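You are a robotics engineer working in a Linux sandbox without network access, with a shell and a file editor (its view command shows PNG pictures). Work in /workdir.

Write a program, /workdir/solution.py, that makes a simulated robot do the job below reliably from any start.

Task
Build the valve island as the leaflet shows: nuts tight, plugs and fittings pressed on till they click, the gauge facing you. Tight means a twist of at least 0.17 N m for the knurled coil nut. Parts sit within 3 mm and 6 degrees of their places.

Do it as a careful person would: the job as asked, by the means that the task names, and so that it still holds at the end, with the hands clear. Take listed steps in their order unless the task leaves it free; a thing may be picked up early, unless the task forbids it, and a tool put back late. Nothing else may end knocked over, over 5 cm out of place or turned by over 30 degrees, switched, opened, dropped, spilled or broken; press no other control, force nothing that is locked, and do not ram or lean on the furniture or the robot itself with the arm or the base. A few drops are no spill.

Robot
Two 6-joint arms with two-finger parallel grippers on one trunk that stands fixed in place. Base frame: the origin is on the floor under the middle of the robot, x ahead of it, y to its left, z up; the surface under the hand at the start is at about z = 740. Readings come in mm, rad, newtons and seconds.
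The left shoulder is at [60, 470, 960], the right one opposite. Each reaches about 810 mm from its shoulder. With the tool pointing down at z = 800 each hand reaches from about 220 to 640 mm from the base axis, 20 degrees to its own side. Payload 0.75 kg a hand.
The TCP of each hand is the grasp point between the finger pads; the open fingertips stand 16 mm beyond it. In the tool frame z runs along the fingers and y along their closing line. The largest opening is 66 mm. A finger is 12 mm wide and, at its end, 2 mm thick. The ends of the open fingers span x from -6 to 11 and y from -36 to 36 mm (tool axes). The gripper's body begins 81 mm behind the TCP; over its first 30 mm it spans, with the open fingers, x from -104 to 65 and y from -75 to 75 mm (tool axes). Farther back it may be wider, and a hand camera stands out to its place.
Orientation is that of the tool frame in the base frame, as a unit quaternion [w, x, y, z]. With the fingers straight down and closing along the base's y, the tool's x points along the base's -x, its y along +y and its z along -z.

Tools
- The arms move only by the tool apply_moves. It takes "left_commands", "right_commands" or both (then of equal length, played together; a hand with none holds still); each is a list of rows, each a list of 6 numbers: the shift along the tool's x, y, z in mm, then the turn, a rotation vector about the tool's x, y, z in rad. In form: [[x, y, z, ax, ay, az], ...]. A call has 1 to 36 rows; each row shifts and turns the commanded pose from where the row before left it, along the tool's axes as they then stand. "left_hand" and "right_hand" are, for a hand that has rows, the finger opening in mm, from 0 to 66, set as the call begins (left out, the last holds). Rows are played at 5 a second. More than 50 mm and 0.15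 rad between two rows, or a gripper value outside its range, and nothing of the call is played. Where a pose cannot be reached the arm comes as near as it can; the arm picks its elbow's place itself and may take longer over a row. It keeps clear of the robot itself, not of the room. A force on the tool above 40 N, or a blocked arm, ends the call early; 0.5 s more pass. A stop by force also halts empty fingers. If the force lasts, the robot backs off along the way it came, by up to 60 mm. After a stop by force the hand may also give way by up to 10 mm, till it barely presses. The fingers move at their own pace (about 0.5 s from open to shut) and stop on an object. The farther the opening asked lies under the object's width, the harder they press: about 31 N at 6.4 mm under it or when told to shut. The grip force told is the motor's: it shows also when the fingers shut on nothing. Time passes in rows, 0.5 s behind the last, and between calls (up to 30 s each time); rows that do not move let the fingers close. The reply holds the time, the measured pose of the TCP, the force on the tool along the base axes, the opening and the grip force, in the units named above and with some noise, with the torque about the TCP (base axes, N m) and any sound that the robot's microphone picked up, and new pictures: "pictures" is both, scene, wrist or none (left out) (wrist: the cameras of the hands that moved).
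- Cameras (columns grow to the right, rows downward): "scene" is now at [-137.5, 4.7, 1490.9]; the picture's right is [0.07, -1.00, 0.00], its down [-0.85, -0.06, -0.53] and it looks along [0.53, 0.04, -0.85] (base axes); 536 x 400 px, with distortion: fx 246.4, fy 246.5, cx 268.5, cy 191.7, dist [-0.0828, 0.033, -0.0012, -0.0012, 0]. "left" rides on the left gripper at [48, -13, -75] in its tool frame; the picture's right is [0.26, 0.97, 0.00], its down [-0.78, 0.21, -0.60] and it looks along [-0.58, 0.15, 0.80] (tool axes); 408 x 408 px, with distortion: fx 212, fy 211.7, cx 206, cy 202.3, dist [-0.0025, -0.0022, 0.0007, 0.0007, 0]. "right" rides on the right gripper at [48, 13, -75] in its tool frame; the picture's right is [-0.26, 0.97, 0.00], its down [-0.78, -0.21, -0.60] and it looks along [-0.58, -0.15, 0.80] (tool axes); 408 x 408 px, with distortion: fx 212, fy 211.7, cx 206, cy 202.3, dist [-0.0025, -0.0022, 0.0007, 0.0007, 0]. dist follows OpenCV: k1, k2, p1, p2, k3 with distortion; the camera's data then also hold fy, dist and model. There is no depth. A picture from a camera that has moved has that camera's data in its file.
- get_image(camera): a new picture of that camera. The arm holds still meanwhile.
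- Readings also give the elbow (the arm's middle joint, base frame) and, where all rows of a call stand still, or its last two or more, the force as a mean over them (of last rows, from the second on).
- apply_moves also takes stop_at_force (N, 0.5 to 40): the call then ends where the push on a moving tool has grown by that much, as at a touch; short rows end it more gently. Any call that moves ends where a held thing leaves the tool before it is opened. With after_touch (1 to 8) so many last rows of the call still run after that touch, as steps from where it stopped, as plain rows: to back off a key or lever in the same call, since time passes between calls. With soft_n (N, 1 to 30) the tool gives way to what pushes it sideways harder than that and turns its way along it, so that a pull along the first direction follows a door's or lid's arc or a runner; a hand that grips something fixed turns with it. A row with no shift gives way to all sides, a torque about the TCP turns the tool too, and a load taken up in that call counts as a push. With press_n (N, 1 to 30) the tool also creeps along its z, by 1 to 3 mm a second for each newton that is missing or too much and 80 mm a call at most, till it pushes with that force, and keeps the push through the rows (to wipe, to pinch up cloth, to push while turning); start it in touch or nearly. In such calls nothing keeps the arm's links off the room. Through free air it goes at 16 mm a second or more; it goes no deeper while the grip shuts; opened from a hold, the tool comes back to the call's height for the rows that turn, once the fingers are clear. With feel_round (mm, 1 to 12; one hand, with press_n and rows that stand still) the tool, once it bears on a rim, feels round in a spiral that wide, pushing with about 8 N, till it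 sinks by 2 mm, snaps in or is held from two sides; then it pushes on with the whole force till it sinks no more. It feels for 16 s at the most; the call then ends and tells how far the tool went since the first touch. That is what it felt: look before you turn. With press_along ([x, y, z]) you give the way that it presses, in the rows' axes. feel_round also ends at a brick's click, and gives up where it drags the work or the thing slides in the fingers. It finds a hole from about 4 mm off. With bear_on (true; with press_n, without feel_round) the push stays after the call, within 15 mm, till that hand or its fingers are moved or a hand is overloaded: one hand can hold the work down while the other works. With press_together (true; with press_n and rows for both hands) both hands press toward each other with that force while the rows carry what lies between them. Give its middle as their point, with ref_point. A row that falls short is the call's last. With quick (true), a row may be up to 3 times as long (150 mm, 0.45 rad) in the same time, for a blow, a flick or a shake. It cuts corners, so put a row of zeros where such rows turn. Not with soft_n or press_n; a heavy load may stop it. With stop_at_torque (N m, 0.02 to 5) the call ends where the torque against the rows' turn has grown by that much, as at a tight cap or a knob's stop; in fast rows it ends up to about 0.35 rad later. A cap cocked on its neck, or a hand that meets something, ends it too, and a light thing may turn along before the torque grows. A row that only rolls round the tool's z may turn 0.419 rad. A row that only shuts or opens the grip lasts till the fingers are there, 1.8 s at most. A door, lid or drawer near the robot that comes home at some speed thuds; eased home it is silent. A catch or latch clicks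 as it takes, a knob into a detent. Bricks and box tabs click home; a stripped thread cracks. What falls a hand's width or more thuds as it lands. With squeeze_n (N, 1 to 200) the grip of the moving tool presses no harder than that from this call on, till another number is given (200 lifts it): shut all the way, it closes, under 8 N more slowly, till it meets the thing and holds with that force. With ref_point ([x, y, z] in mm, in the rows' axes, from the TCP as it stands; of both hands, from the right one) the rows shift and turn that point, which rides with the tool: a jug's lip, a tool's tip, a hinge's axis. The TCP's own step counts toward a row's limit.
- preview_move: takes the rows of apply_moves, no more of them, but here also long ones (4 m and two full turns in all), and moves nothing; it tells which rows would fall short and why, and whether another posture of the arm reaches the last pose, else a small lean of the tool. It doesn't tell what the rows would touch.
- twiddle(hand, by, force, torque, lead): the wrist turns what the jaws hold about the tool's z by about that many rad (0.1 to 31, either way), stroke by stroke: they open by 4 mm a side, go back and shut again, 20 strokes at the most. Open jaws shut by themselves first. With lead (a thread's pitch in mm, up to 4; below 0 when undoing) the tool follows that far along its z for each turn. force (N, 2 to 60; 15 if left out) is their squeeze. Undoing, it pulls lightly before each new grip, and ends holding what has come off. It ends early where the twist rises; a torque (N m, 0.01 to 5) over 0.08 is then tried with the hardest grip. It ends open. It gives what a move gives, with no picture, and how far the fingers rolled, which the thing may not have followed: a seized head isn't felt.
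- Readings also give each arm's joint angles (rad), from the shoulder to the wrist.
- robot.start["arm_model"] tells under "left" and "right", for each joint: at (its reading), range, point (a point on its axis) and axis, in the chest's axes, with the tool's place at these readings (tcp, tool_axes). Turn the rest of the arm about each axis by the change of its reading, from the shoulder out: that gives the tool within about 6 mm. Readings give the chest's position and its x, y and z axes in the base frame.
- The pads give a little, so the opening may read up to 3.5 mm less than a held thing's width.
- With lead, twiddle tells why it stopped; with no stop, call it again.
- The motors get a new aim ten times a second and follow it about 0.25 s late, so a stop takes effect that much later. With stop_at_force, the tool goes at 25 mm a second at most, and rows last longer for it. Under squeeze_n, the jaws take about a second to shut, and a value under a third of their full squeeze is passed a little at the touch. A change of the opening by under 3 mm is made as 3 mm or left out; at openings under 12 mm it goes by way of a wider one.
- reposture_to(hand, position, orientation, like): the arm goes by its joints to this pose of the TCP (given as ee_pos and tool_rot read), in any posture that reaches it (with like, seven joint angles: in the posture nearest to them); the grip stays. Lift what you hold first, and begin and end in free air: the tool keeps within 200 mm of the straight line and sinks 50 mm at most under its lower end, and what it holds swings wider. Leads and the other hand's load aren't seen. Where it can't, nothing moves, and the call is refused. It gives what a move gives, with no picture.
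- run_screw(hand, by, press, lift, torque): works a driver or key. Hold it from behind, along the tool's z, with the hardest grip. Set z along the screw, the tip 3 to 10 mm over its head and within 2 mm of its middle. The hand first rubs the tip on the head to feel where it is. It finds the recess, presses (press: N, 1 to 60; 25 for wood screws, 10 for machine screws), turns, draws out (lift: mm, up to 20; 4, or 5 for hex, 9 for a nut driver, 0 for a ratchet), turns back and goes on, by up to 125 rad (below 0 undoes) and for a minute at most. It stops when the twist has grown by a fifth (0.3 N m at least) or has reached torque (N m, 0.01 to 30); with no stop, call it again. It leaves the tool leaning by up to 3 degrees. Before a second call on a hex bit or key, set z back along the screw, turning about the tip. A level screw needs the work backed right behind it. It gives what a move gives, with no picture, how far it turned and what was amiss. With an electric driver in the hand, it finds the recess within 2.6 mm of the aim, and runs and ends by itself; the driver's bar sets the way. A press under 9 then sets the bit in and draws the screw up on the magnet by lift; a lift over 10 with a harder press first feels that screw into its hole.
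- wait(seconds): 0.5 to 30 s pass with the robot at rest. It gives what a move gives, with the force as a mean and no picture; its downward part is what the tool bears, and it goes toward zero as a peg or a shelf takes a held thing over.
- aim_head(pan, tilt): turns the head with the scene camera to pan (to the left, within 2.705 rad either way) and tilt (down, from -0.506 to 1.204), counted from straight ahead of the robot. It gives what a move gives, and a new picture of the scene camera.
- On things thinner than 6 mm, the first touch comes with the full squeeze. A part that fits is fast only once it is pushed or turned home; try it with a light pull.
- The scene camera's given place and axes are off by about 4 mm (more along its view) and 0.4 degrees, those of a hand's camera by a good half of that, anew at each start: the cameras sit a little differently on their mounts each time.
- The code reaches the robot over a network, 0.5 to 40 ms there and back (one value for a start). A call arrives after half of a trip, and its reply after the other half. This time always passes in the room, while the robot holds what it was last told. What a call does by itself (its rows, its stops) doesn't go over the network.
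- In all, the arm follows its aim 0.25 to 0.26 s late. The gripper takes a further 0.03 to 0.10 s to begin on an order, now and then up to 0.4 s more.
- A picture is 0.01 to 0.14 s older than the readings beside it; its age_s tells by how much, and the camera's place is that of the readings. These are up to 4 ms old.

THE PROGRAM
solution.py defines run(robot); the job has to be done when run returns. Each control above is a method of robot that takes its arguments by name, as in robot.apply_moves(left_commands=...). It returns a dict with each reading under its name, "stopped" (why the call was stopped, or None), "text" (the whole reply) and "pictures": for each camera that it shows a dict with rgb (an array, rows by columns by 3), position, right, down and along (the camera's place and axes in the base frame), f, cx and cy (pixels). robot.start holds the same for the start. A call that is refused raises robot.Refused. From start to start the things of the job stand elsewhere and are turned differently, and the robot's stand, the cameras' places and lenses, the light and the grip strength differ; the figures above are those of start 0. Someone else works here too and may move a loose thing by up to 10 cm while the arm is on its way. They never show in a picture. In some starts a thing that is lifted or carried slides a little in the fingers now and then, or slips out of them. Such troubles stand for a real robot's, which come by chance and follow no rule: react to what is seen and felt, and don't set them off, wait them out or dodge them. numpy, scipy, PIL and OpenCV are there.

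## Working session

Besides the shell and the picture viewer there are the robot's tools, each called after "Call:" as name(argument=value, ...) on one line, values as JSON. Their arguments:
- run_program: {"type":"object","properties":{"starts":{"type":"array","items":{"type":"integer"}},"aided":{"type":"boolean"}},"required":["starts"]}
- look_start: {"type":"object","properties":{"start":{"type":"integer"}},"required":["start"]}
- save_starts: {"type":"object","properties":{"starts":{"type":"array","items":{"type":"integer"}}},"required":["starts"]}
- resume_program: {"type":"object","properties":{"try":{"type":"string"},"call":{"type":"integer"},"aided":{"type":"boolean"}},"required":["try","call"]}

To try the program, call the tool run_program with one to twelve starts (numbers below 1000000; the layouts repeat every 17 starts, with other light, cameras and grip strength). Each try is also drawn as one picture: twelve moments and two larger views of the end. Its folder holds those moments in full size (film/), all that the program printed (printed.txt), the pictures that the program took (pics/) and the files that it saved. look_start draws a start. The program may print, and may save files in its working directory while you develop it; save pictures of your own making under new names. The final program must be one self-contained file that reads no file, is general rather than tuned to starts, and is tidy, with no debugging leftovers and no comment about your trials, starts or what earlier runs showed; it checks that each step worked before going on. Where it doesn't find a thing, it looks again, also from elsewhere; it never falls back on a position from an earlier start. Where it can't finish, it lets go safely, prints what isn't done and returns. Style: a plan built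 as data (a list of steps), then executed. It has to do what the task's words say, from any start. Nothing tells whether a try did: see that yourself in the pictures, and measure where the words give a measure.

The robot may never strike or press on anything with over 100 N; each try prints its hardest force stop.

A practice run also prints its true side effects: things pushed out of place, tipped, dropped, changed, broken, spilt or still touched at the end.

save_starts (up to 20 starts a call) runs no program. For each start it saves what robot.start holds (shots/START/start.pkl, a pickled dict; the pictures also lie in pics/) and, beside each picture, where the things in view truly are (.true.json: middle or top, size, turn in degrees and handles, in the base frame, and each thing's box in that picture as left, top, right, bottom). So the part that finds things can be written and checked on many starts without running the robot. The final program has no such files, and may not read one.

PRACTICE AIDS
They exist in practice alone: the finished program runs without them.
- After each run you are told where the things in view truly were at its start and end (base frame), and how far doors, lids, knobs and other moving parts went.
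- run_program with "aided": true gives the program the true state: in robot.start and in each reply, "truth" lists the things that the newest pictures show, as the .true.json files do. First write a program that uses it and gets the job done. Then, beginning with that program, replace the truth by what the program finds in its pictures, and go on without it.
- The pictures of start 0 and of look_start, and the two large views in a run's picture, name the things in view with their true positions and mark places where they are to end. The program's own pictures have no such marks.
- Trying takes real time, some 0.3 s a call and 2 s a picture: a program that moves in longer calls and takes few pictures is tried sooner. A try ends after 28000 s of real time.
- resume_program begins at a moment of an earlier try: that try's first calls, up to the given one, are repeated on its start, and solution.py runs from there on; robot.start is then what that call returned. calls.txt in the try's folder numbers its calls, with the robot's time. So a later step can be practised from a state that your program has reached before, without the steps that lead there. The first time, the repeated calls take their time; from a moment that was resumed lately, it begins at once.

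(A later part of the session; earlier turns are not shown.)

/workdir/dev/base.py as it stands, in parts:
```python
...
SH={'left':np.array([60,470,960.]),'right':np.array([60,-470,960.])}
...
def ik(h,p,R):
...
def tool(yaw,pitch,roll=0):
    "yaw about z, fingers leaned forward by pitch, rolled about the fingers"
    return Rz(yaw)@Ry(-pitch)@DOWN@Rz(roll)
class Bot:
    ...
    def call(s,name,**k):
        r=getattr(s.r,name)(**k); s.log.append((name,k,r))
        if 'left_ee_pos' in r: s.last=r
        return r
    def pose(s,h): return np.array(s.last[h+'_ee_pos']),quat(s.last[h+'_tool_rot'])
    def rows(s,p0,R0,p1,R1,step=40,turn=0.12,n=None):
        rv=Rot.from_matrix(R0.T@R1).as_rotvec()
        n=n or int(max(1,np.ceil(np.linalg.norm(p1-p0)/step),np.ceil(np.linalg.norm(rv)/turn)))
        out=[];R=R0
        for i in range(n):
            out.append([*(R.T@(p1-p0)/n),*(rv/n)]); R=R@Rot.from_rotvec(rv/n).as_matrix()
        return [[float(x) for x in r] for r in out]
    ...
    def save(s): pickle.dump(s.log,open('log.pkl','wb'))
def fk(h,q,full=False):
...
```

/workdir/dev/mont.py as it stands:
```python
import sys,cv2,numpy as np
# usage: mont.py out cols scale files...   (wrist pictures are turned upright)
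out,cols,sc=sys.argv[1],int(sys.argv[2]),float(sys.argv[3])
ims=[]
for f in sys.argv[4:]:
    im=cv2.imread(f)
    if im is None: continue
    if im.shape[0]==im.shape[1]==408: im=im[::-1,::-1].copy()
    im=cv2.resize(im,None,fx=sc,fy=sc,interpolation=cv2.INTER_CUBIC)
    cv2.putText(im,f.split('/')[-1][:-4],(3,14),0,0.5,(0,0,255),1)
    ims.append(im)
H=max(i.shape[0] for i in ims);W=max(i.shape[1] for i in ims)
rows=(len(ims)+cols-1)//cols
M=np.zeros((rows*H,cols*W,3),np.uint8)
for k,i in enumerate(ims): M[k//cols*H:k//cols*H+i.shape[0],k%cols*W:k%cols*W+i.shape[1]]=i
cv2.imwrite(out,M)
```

View /workdir/tmp/a.png

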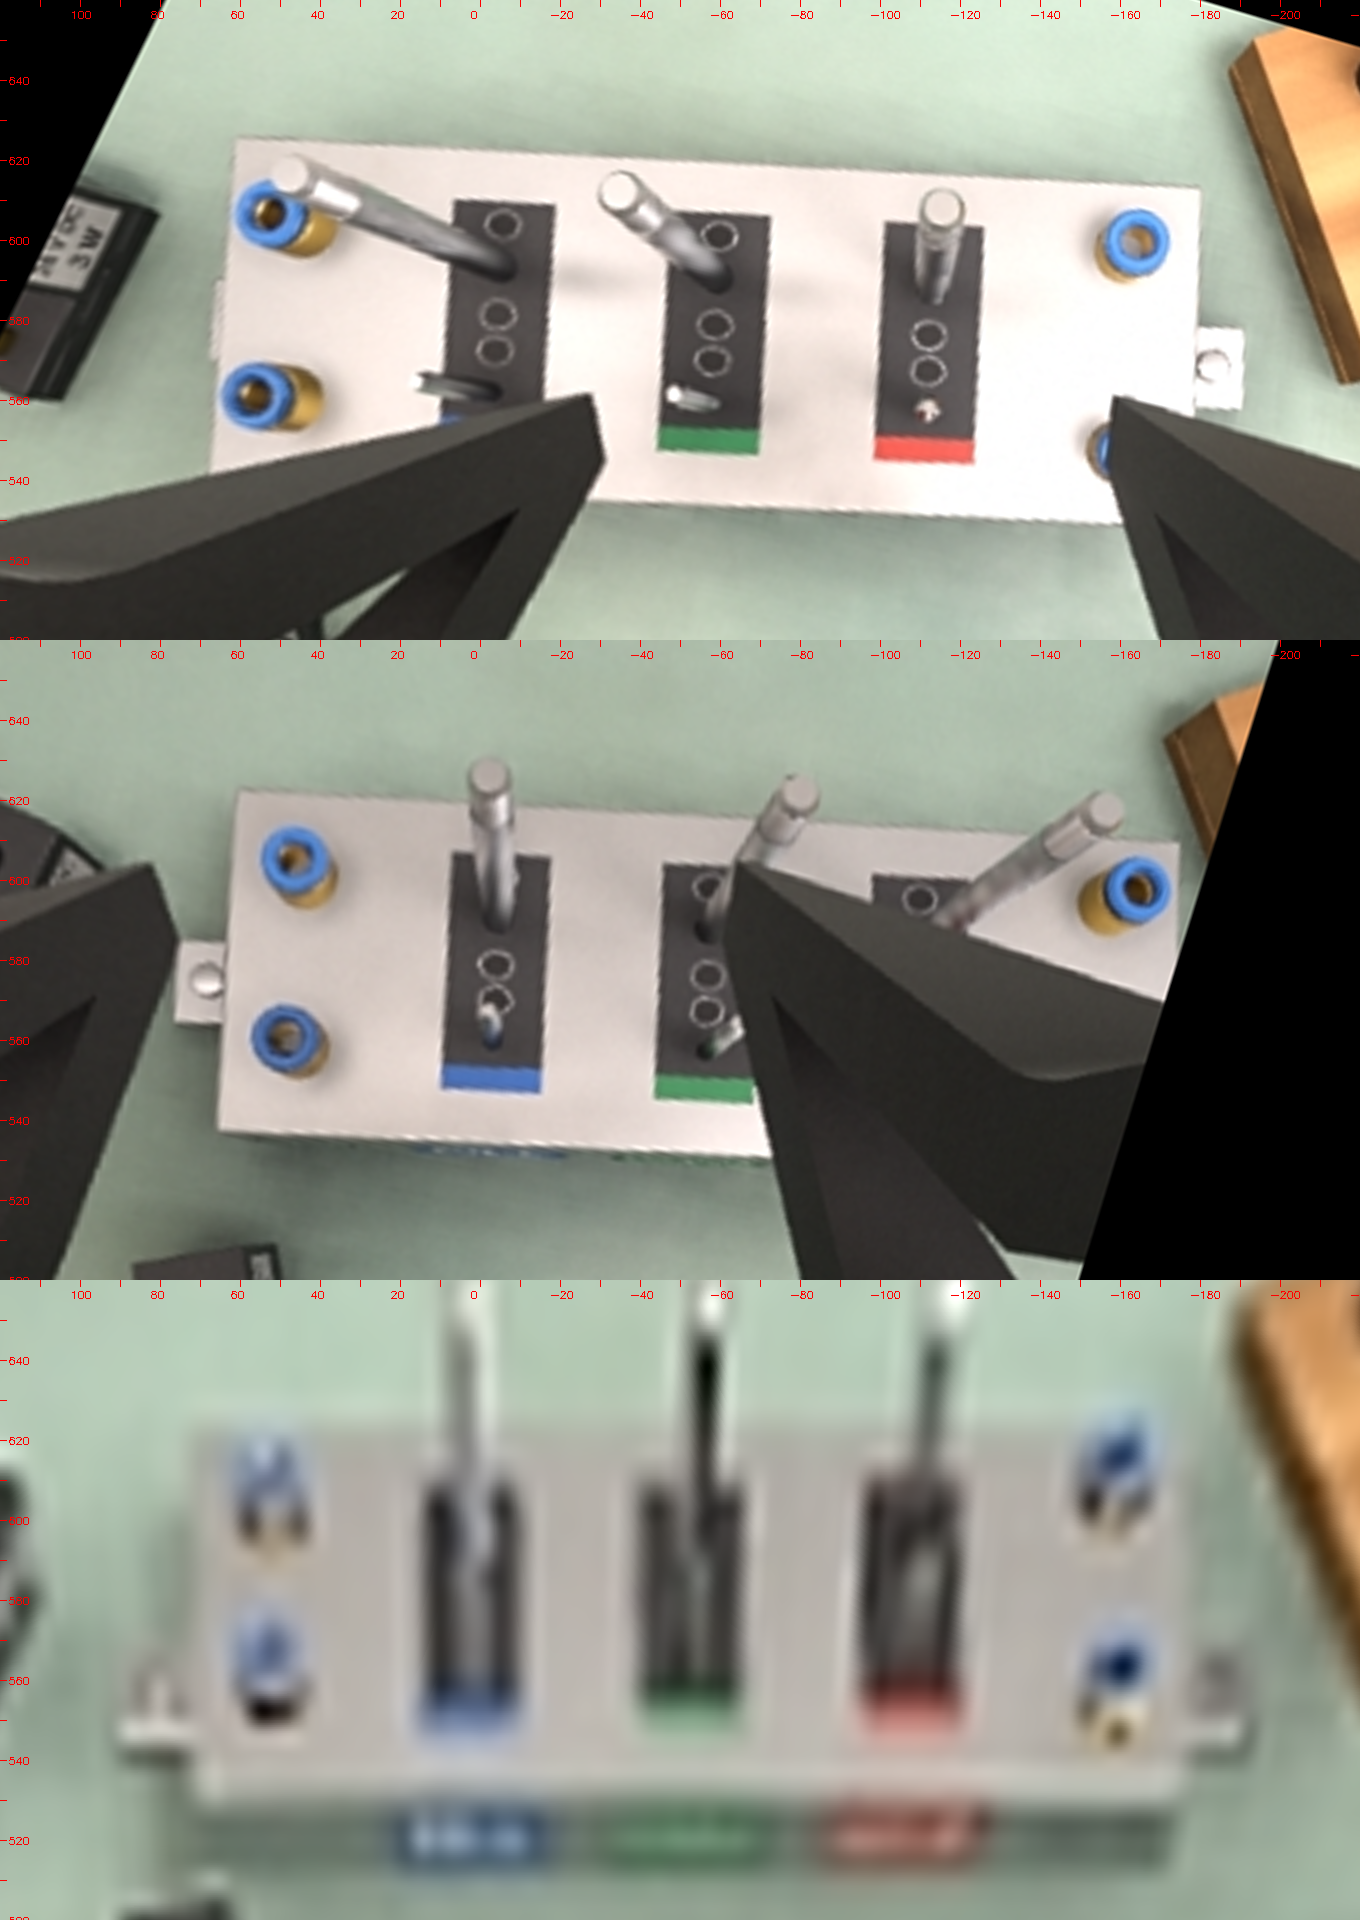

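```bash
cd /workdir; cat > dev/e4.py <<'EOF'
def run(robot):
    b=Bot(robot)
    C={h:list(b.pose(h)) for h in SH}
    def mv(h,p,R,step=40,**k):
        p=np.array(p,float)
        q,d=ik(h,p,R)
        assert q is not None and abs(q[5])<3.0,(h,p,q,d)
        if robot is None: return
        r=b.call('apply_moves',**{h+'_commands':b.rows(*C[h],p,R,step)+[[0]*6]*2},**k)
        C[h]=[p,R]
        print(len(b.log)-1,h,p,r['stopped'])
    W=dict(pictures='wrist')
    try:
        mv('left',[400,300,1000],tool(0,0,90))
        h='right'
        mv(h,[400,-200,950],tool(0,0,-90))
        mv(h,[380,-50,860],tool(0,35,180),**W)
        for w in (45,25,0): mv(h,[380,-50,860],tool(0,35,180),right_hand=w,**W)
        mv(h,[460,-215,810],tool(0,30,180),right_hand=66,**W)
        mv(h,[450,-235,795],tool(20,15,180),**W)
        mv(h,[500,-260,800],tool(10,40,180),**W)
        mv(h,[600,-280,860],tool(10,40,180),**W)
        mv(h,[650,-265,850],tool(20,35,180),**W)
        mv(h,[630,-270,845],tool(40,25,180),**W)
        mv(h,[570,-150,870],tool(10,30,180),**W)
        mv(h,[560,-165,820],tool(10,25,180),**W)
        mv(h,[560,-100,875],tool(0,30,180),**W)
        mv(h,[570,-40,875],tool(30,40,180),**W)
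        mv(h,[520,-250,900],tool(20,20,-90))
        mv(h,[580,-290,830],tool(20,20,0),**W)
        mv(h,[560,-290,810],tool(20,35,0),**W)
        mv(h,[560,-290,860],tool(20,35,0))
        mv(h,[640,-260,850],tool(20,25,0),**W)
        mv(h,[440,-200,850],tool(20,25,0))
        mv(h,[430,-195,785],tool(-10,15,0),**W)
        mv(h,[430,-195,850],tool(-10,15,0))
        mv(h,[400,-400,1000],tool(0,0,0))
        h='left'
        mv(h,[380,125,830],tool(0,30,180),**W)
        mv(h,[385,230,810],tool(-16,25,180),**W)
        mv(h,[465,71,815],tool(0,30,180),**W)
        mv(h,[570,145,820],tool(-23,35,180),**W)
        mv(h,[610,240,820],tool(-23,30,180),**W)
        mv(h,[560,30,880],tool(-20,45,180),**W)
        mv(h,[560,50,825],tool(-30,35,180),**W)
        mv(h,[400,200,900],tool(-20,20,90))
        mv(h,[330,110,800],tool(-10,20,0),**W)
        for w in (45,25,0): mv(h,[330,110,830],tool(-10,20,0),left_hand=w,**W)
        mv(h,[540,175,830],tool(-50,20,0),left_hand=66,**W)
        mv(h,[550,175,795],tool(-50,30,0),**W)
        mv(h,[590,245,795],tool(-20,30,0),**W)
        mv(h,[400,300,1000],tool(0,0,0))
    finally:
        if robot: b.save()
EOF
cat dev/base.py dev/e4.py > solution.py; cat > tmp/t.py <<'EOF'
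exec(open('solution.py').read())
Bot.__init__=lambda s,r:None
Bot.pose=lambda s,h:(0,0)
run(None)
EOF
python3 tmp/t.py
```

```text
Traceback (most recent call last):
  File "/workdir/tmp/t.py", line 4, in <module>
    run(None)
    ~~~^^^^^^
  File "<string>", line 78, in run
  File "<string>", line 62, in mv
AssertionError: ('right', array([ 650., -265.,  850.]), array([0.33, 0.71, 1.32, 0.02, 0.5 , 3.11]), np.float64(512.8543857860459))
```

```bash
cd /workdir; cat >> dev/base.py <<'EOF'
def jrows(h,q0,q1):
    for n in range(1,200):
        P=[fk(h,q0+(q1-q0)*i/n) for i in range(n+1)]
        rows=[[*(Ra.T@(pb-pa)),*Rot.from_matrix(Ra.T@Rb).as_rotvec()] for (pa,Ra),(pb,Rb) in zip(P,P[1:])]
        a=np.array(rows)
        if np.abs(q1-q0).max()/n<0.3 and np.linalg.norm(a[:,:3],axis=1).max()<40 and np.linalg.norm(a[:,3:],axis=1).max()<0.14: return a.tolist()
EOF
python3 - <<'EOF'
s=open('dev/e4.py').read()
s=s.replace("""        r=b.call('apply_moves',**{h+'_commands':b.rows(*C[h],p,R,step)+[[0]*6]*2},**k)
""","""        rows=jrows(h,ik(h,*C[h])[0],q)+[[0]*6]*2
        while len(rows)>36:
            b.call('apply_moves',**{h+'_commands':rows[:30]});rows=rows[30:]
        r=b.call('apply_moves',**{h+'_commands':rows},**k)
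""")
s=s.replace("assert q is not None and abs(q[5])<3.0,(h,p,q,d)","if robot is None: print(h,p,q,d)")
s=s.replace("[650,-265,850],tool(20,35,180)","[650,-265,850],tool(5,35,180)").replace("mv(h,[630,-270,845],tool(40,25,180),**W)","mv(h,[630,-270,845],tool(-15,30,180),**W)")
open('dev/e4.py','w').write(s)
EOF
cat dev/base.py dev/e4.py > solution.py; python3 tmp/t.py
```

```text
left [ 400.  300. 1000.] [ 0.46  0.09  1.67 -0.    1.39 -1.11] 449.4219203599219
right [ 400. -200.  950.] [ 0.67  0.3   1.54  0.    1.3  -0.9 ] 473.81965187189104
right [380. -50. 860.] [ 1.12  0.57  1.55 -0.74  0.87 -1.58] 471.8568921903516
right [380. -50. 860.] [ 1.12  0.57  1.55 -0.74  0.87 -1.58] 471.8568921903516
right [380. -50. 860.] [ 1.12  0.57  1.55 -0.74  0.87 -1.58] 471.8568921903516
right [380. -50. 860.] [ 1.12  0.57  1.55 -0.74  0.87 -1.58] 471.8568921903516
right [ 460. -215.  810.] [ 0.7   0.47  1.92 -0.8   0.47 -1.77] 394.49776954783596
right [ 450. -235.  795.] [ 0.57  0.48  1.87 -0.11  0.54 -2.84] 405.6780192336453
right [ 500. -260.  800.] [ 0.54  0.48  2.04 -1.78  0.24 -1.07] 365.5100384697886
right [ 600. -280.  860.] [ 0.39  0.53  1.67 -0.49  0.29 -2.51] 449.4021258960262
right [ 650. -265.  850.] [ 0.39  0.73  1.29 -0.33  0.56 -2.61] 517.0618471518544
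right [ 630. -270.  845.] [ 0.45  0.76  1.22 -0.47  0.81 -2.17] 527.8253607698019
right [ 570. -150.  870.] [ 0.63  0.67  1.29 -0.34  0.73 -2.48] 517.6269890294789
right [ 560. -165.  820.] [ 0.61  0.73  1.34 -0.28  0.69 -2.53] 509.66436020163115
right [ 560. -100.  875.] [ 0.75  0.79  1.05 -0.43  0.95 -2.2 ] 552.0344236105117
right [570. -40. 875.] [ 0.74  0.8   1.1  -0.26  0.57 -2.75] 545.4197127601819
right [ 520. -250.  900.] [ 0.46  0.39  1.61 -0.05  0.79 -1.43] 460.0346877318901
right [ 580. -290.  830.] [ 0.33  0.62  1.48  0.01  0.69 -0.02] 485.4059179425874
right [ 560. -290.  810.] [ 0.34  0.54  1.82  0.02  0.17 -0.02] 417.0648527241097
right [ 560. -290.  860.] [ 0.34  0.43  1.8   0.01  0.3  -0.01] 421.6700765556597
right [ 640. -260.  850.] [ 0.35  0.77  1.16  0.    0.78 -0.  ] 537.1466901079222
right [ 440. -200.  850.] [ 0.68  0.34  1.93 -0.3   0.48  0.57] 391.9089637160127
right [ 430. -195.  785.] [ 0.73  0.56  1.77 -0.33  0.68  1.15] 427.5292403049614
right [ 430. -195.  850.] [ 0.73  0.42  1.74 -0.28  0.84  1.07] 435.13093455866687
right [ 400. -400. 1000.] [ 0.2  -0.02  1.8   0.    1.36  0.2 ] 421.87683332934984
left [380. 125. 830.] [ 1.    0.46  1.84 -0.74  0.68 -1.59] 411.49487621895753
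left [385. 230. 810.] [ 0.73  0.3   2.19 -0.64  0.31 -2.12] 327.71863629334473
left [465.  71. 815.] [ 0.92  0.73  1.38 -0.6   0.79 -1.85] 503.07616314259707
left [570. 145. 820.] [ 0.61  0.71  1.44 -0.3   0.41 -2.7 ] 492.68468815682775
left [610. 240. 820.] [0.4  0.71 1.41 0.01 0.5  3.13] 497.3762482601065
left [560.  30. 880.] [ 0.82  0.8   1.13 -0.63  0.57 -2.25] 540.4285043124383
left [560.  50. 825.] [ 0.74  0.86  1.13 -0.23  0.56 -2.77] 541.2982354548232
left [400. 200. 900.] [ 0.73  0.19  1.93 -0.2   0.71 -1.06] 391.4114226698229
left [330. 110. 800.] [ 1.04  0.48  1.88 -0.47  0.61  1.24] 403.8090403945584
left [330. 110. 830.] [ 1.04  0.41  1.86 -0.43  0.68  1.18] 406.969233682957
left [330. 110. 830.] [ 1.04  0.41  1.86 -0.43  0.68  1.18] 406.969233682957
left [330. 110. 830.] [ 1.04  0.41  1.86 -0.43  0.68  1.18] 406.969233682957
left [540. 175. 830.] [ 0.51  0.67  1.38  0.18  0.77 -0.47] 502.38106331690324
left [550. 175. 795.] [ 0.47  0.71  1.52  0.44  0.47 -0.75] 478.6535932306425
left [590. 245. 795.] [ 0.41  0.7   1.53 -0.08  0.39  0.13] 476.1399548435251
left [ 400.  300. 1000.] [ 0.46  0.09  1.67 -0.    1.39  0.46] 449.4219203599219
```

```bash
cd /workdir; sed -i 's/\[610,240,820\],tool(-23,30,180)/[610,240,820],tool(-5,30,180)/; s/,795\]/,805]/g; s/,785\]/,800]/; s/\[500,-260,800\],tool(10,40,180)/[500,-260,812],tool(10,28,180)/; s/\[560,-290,810\],tool(20,35,0)/[560,-290,820],tool(20,30,0)/; s/\[560,-290,860\],tool(20,35,0)/[560,-290,870],tool(20,30,0)/' dev/e4.py; cat dev/base.py dev/e4.py > solution.py
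```

```text
(no output)
```

Call:
run_program(starts=[0])

```text
start 0: the program ran to its end; ended at 82 s after 41 calls; force stops 0; side effects: none; picture: runs/006_start0/film.png
truly, at the start (base frame, mm): blue valve middle [379.0, 102.0, 753.0], turned -88.0 degrees; solenoid coil middle [624.0, 258.0, 755.0], turned -58.0 degrees; green valve middle [394.0, 237.0, 753.0], turned -106.0 degrees; solenoid coil middle [471.0, 71.0, 755.0], turned -78.0 degrees; red valve middle [377.0, 147.0, 753.0], turned -90.0 degrees; solenoid coil middle [585.0, 139.0, 755.0], turned -113.0 degrees; knurled coil nut middle [397.0, -220.0, 748.0], turned 121.0 degrees; coil plug middle [464.0, -199.0, 754.0], turned -125.0 degrees; knurled coil nut middle [477.0, -314.0, 748.0], turned 72.0 degrees; coil plug middle [527.0, -311.0, 754.0], turned -113.0 degrees; knurled coil nut middle [445.0, -249.0, 748.0], turned 88.0 degrees; coil plug middle [499.0, -247.0, 754.0], turned -75.0 degrees; bronze silencer middle [605.0, -250.0, 770.0], turned -68.0 degrees; bronze silencer middle [631.0, -315.0, 770.0], turned -68.0 degrees; stem elbow middle [660.0, -235.0, 765.0], turned -68.0 degrees; pressure gauge middle [683.0, -294.0, 778.0], turned -68.0 degrees
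truly, at the end (base frame, mm): blue valve middle [379.0, 102.0, 753.0], turned -88.0 degrees; solenoid coil middle [624.0, 258.0, 755.0], turned -58.0 degrees; green valve middle [394.0, 237.0, 753.0], turned -106.0 degrees; solenoid coil middle [471.0, 71.0, 755.0], turned -78.0 degrees; red valve middle [438.0, 141.0, 753.0], turned -87.0 degrees; solenoid coil middle [585.0, 139.0, 755.0], turned -113.0 degrees; knurled coil nut middle [397.0, -220.0, 748.0], turned 121.0 degrees; coil plug middle [464.0, -199.0, 754.0], turned -125.0 degrees; knurled coil nut middle [477.0, -314.0, 748.0], turned 72.0 degrees; coil plug middle [527.0, -311.0, 754.0], turned -113.0 degrees; knurled coil nut middle [445.0, -249.0, 748.0], turned 88.0 degrees; coil plug middle [499.0, -247.0, 754.0], turned -75.0 degrees; bronze silencer middle [605.0, -250.0, 770.0], turned -68.0 degrees; bronze silencer middle [631.0, -315.0, 770.0], turned -68.0 degrees; stem elbow middle [660.0, -235.0, 765.0], turned -68.0 degrees; pressure gauge middle [683.0, -294.0, 778.0], turned -68.0 degrees
1 left [ 400.  300. 1000.] None
2 right [ 400. -200.  950.] None
3 right [380. -50. 860.] None
4 right [380. -50. 860.] None
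5 right [380. -50. 860.] None
6 right [380. -50. 860.] None
7 right [ 460. -215.  810.] None
8 right [ 450. -235.  805.] None
9 right [ 500. -260.  812.] None
10 right [ 600. -280.  860.] None
11 right [ 650. -265.  850.] None
12 right [ 630. -270.  845.] None
13 right [ 570. -150.  870.] None
14 right [ 560. -165.  820.] None
15 right [ 560. -100.  875.] None
16 right [570. -40. 875.] None
17 right [ 520. -250.  900.] None
18 right [ 580. -290.  830.] None
19 right [ 560. -290.  820.] None
20 right [ 560. -290.  870.] None
21 right [ 640. -260.  850.] None
22 right [ 440. -200.  850.] None
23 right [ 430. -195.  800.] None
24 right [ 430. -195.  850.] None
25 right [ 400. -400. 1000.] None
26 left [380. 125. 830.] None
27 left [385. 230. 810.] None
28 left [465.  71. 815.] None
29 left [570. 145. 820.] None
30 left [610. 240. 820.] None
31 left [560.  30. 880.] None
32 left [560.  50. 825.] None
33 left [400. 200. 900.] None
34 left [330. 110. 800.] None
35 left [330. 110. 830.] None
36 left [330. 110. 830.] None
37 left [330. 110. 830.] None
38 left [540. 175. 830.] None
39 left [550. 175. 805.] None
40 left [590. 245. 805.] None
41 left [ 400.  300. 1000.] None
```

```bash
cd /workdir; P=runs/006_start0/pics; ls $P | grep png | tr '\n' ' '; python3 dev/mont.py tmp/a.png 4 1.2 $(ls $P/*right.png | tail -n +2);  python3 dev/mont.py tmp/b.png 4 1.2 $(ls $P/*left.png | tail -n +2)
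```

```text
000_left.png 000_right.png 000_scene.png 004_right.png 005_right.png 006_right.png 008_right.png 009_right.png 010_right.png 012_right.png 013_right.png 014_right.png 015_right.png 017_right.png 018_right.png 019_right.png 020_right.png 023_right.png 025_right.png 027_right.png 030_right.png 034_left.png 035_left.png 037_left.png 038_left.png 039_left.png 041_left.png 042_left.png 045_left.png 046_left.png 047_left.png 049_left.png 050_left.png 051_left.png 052_left.png 
```

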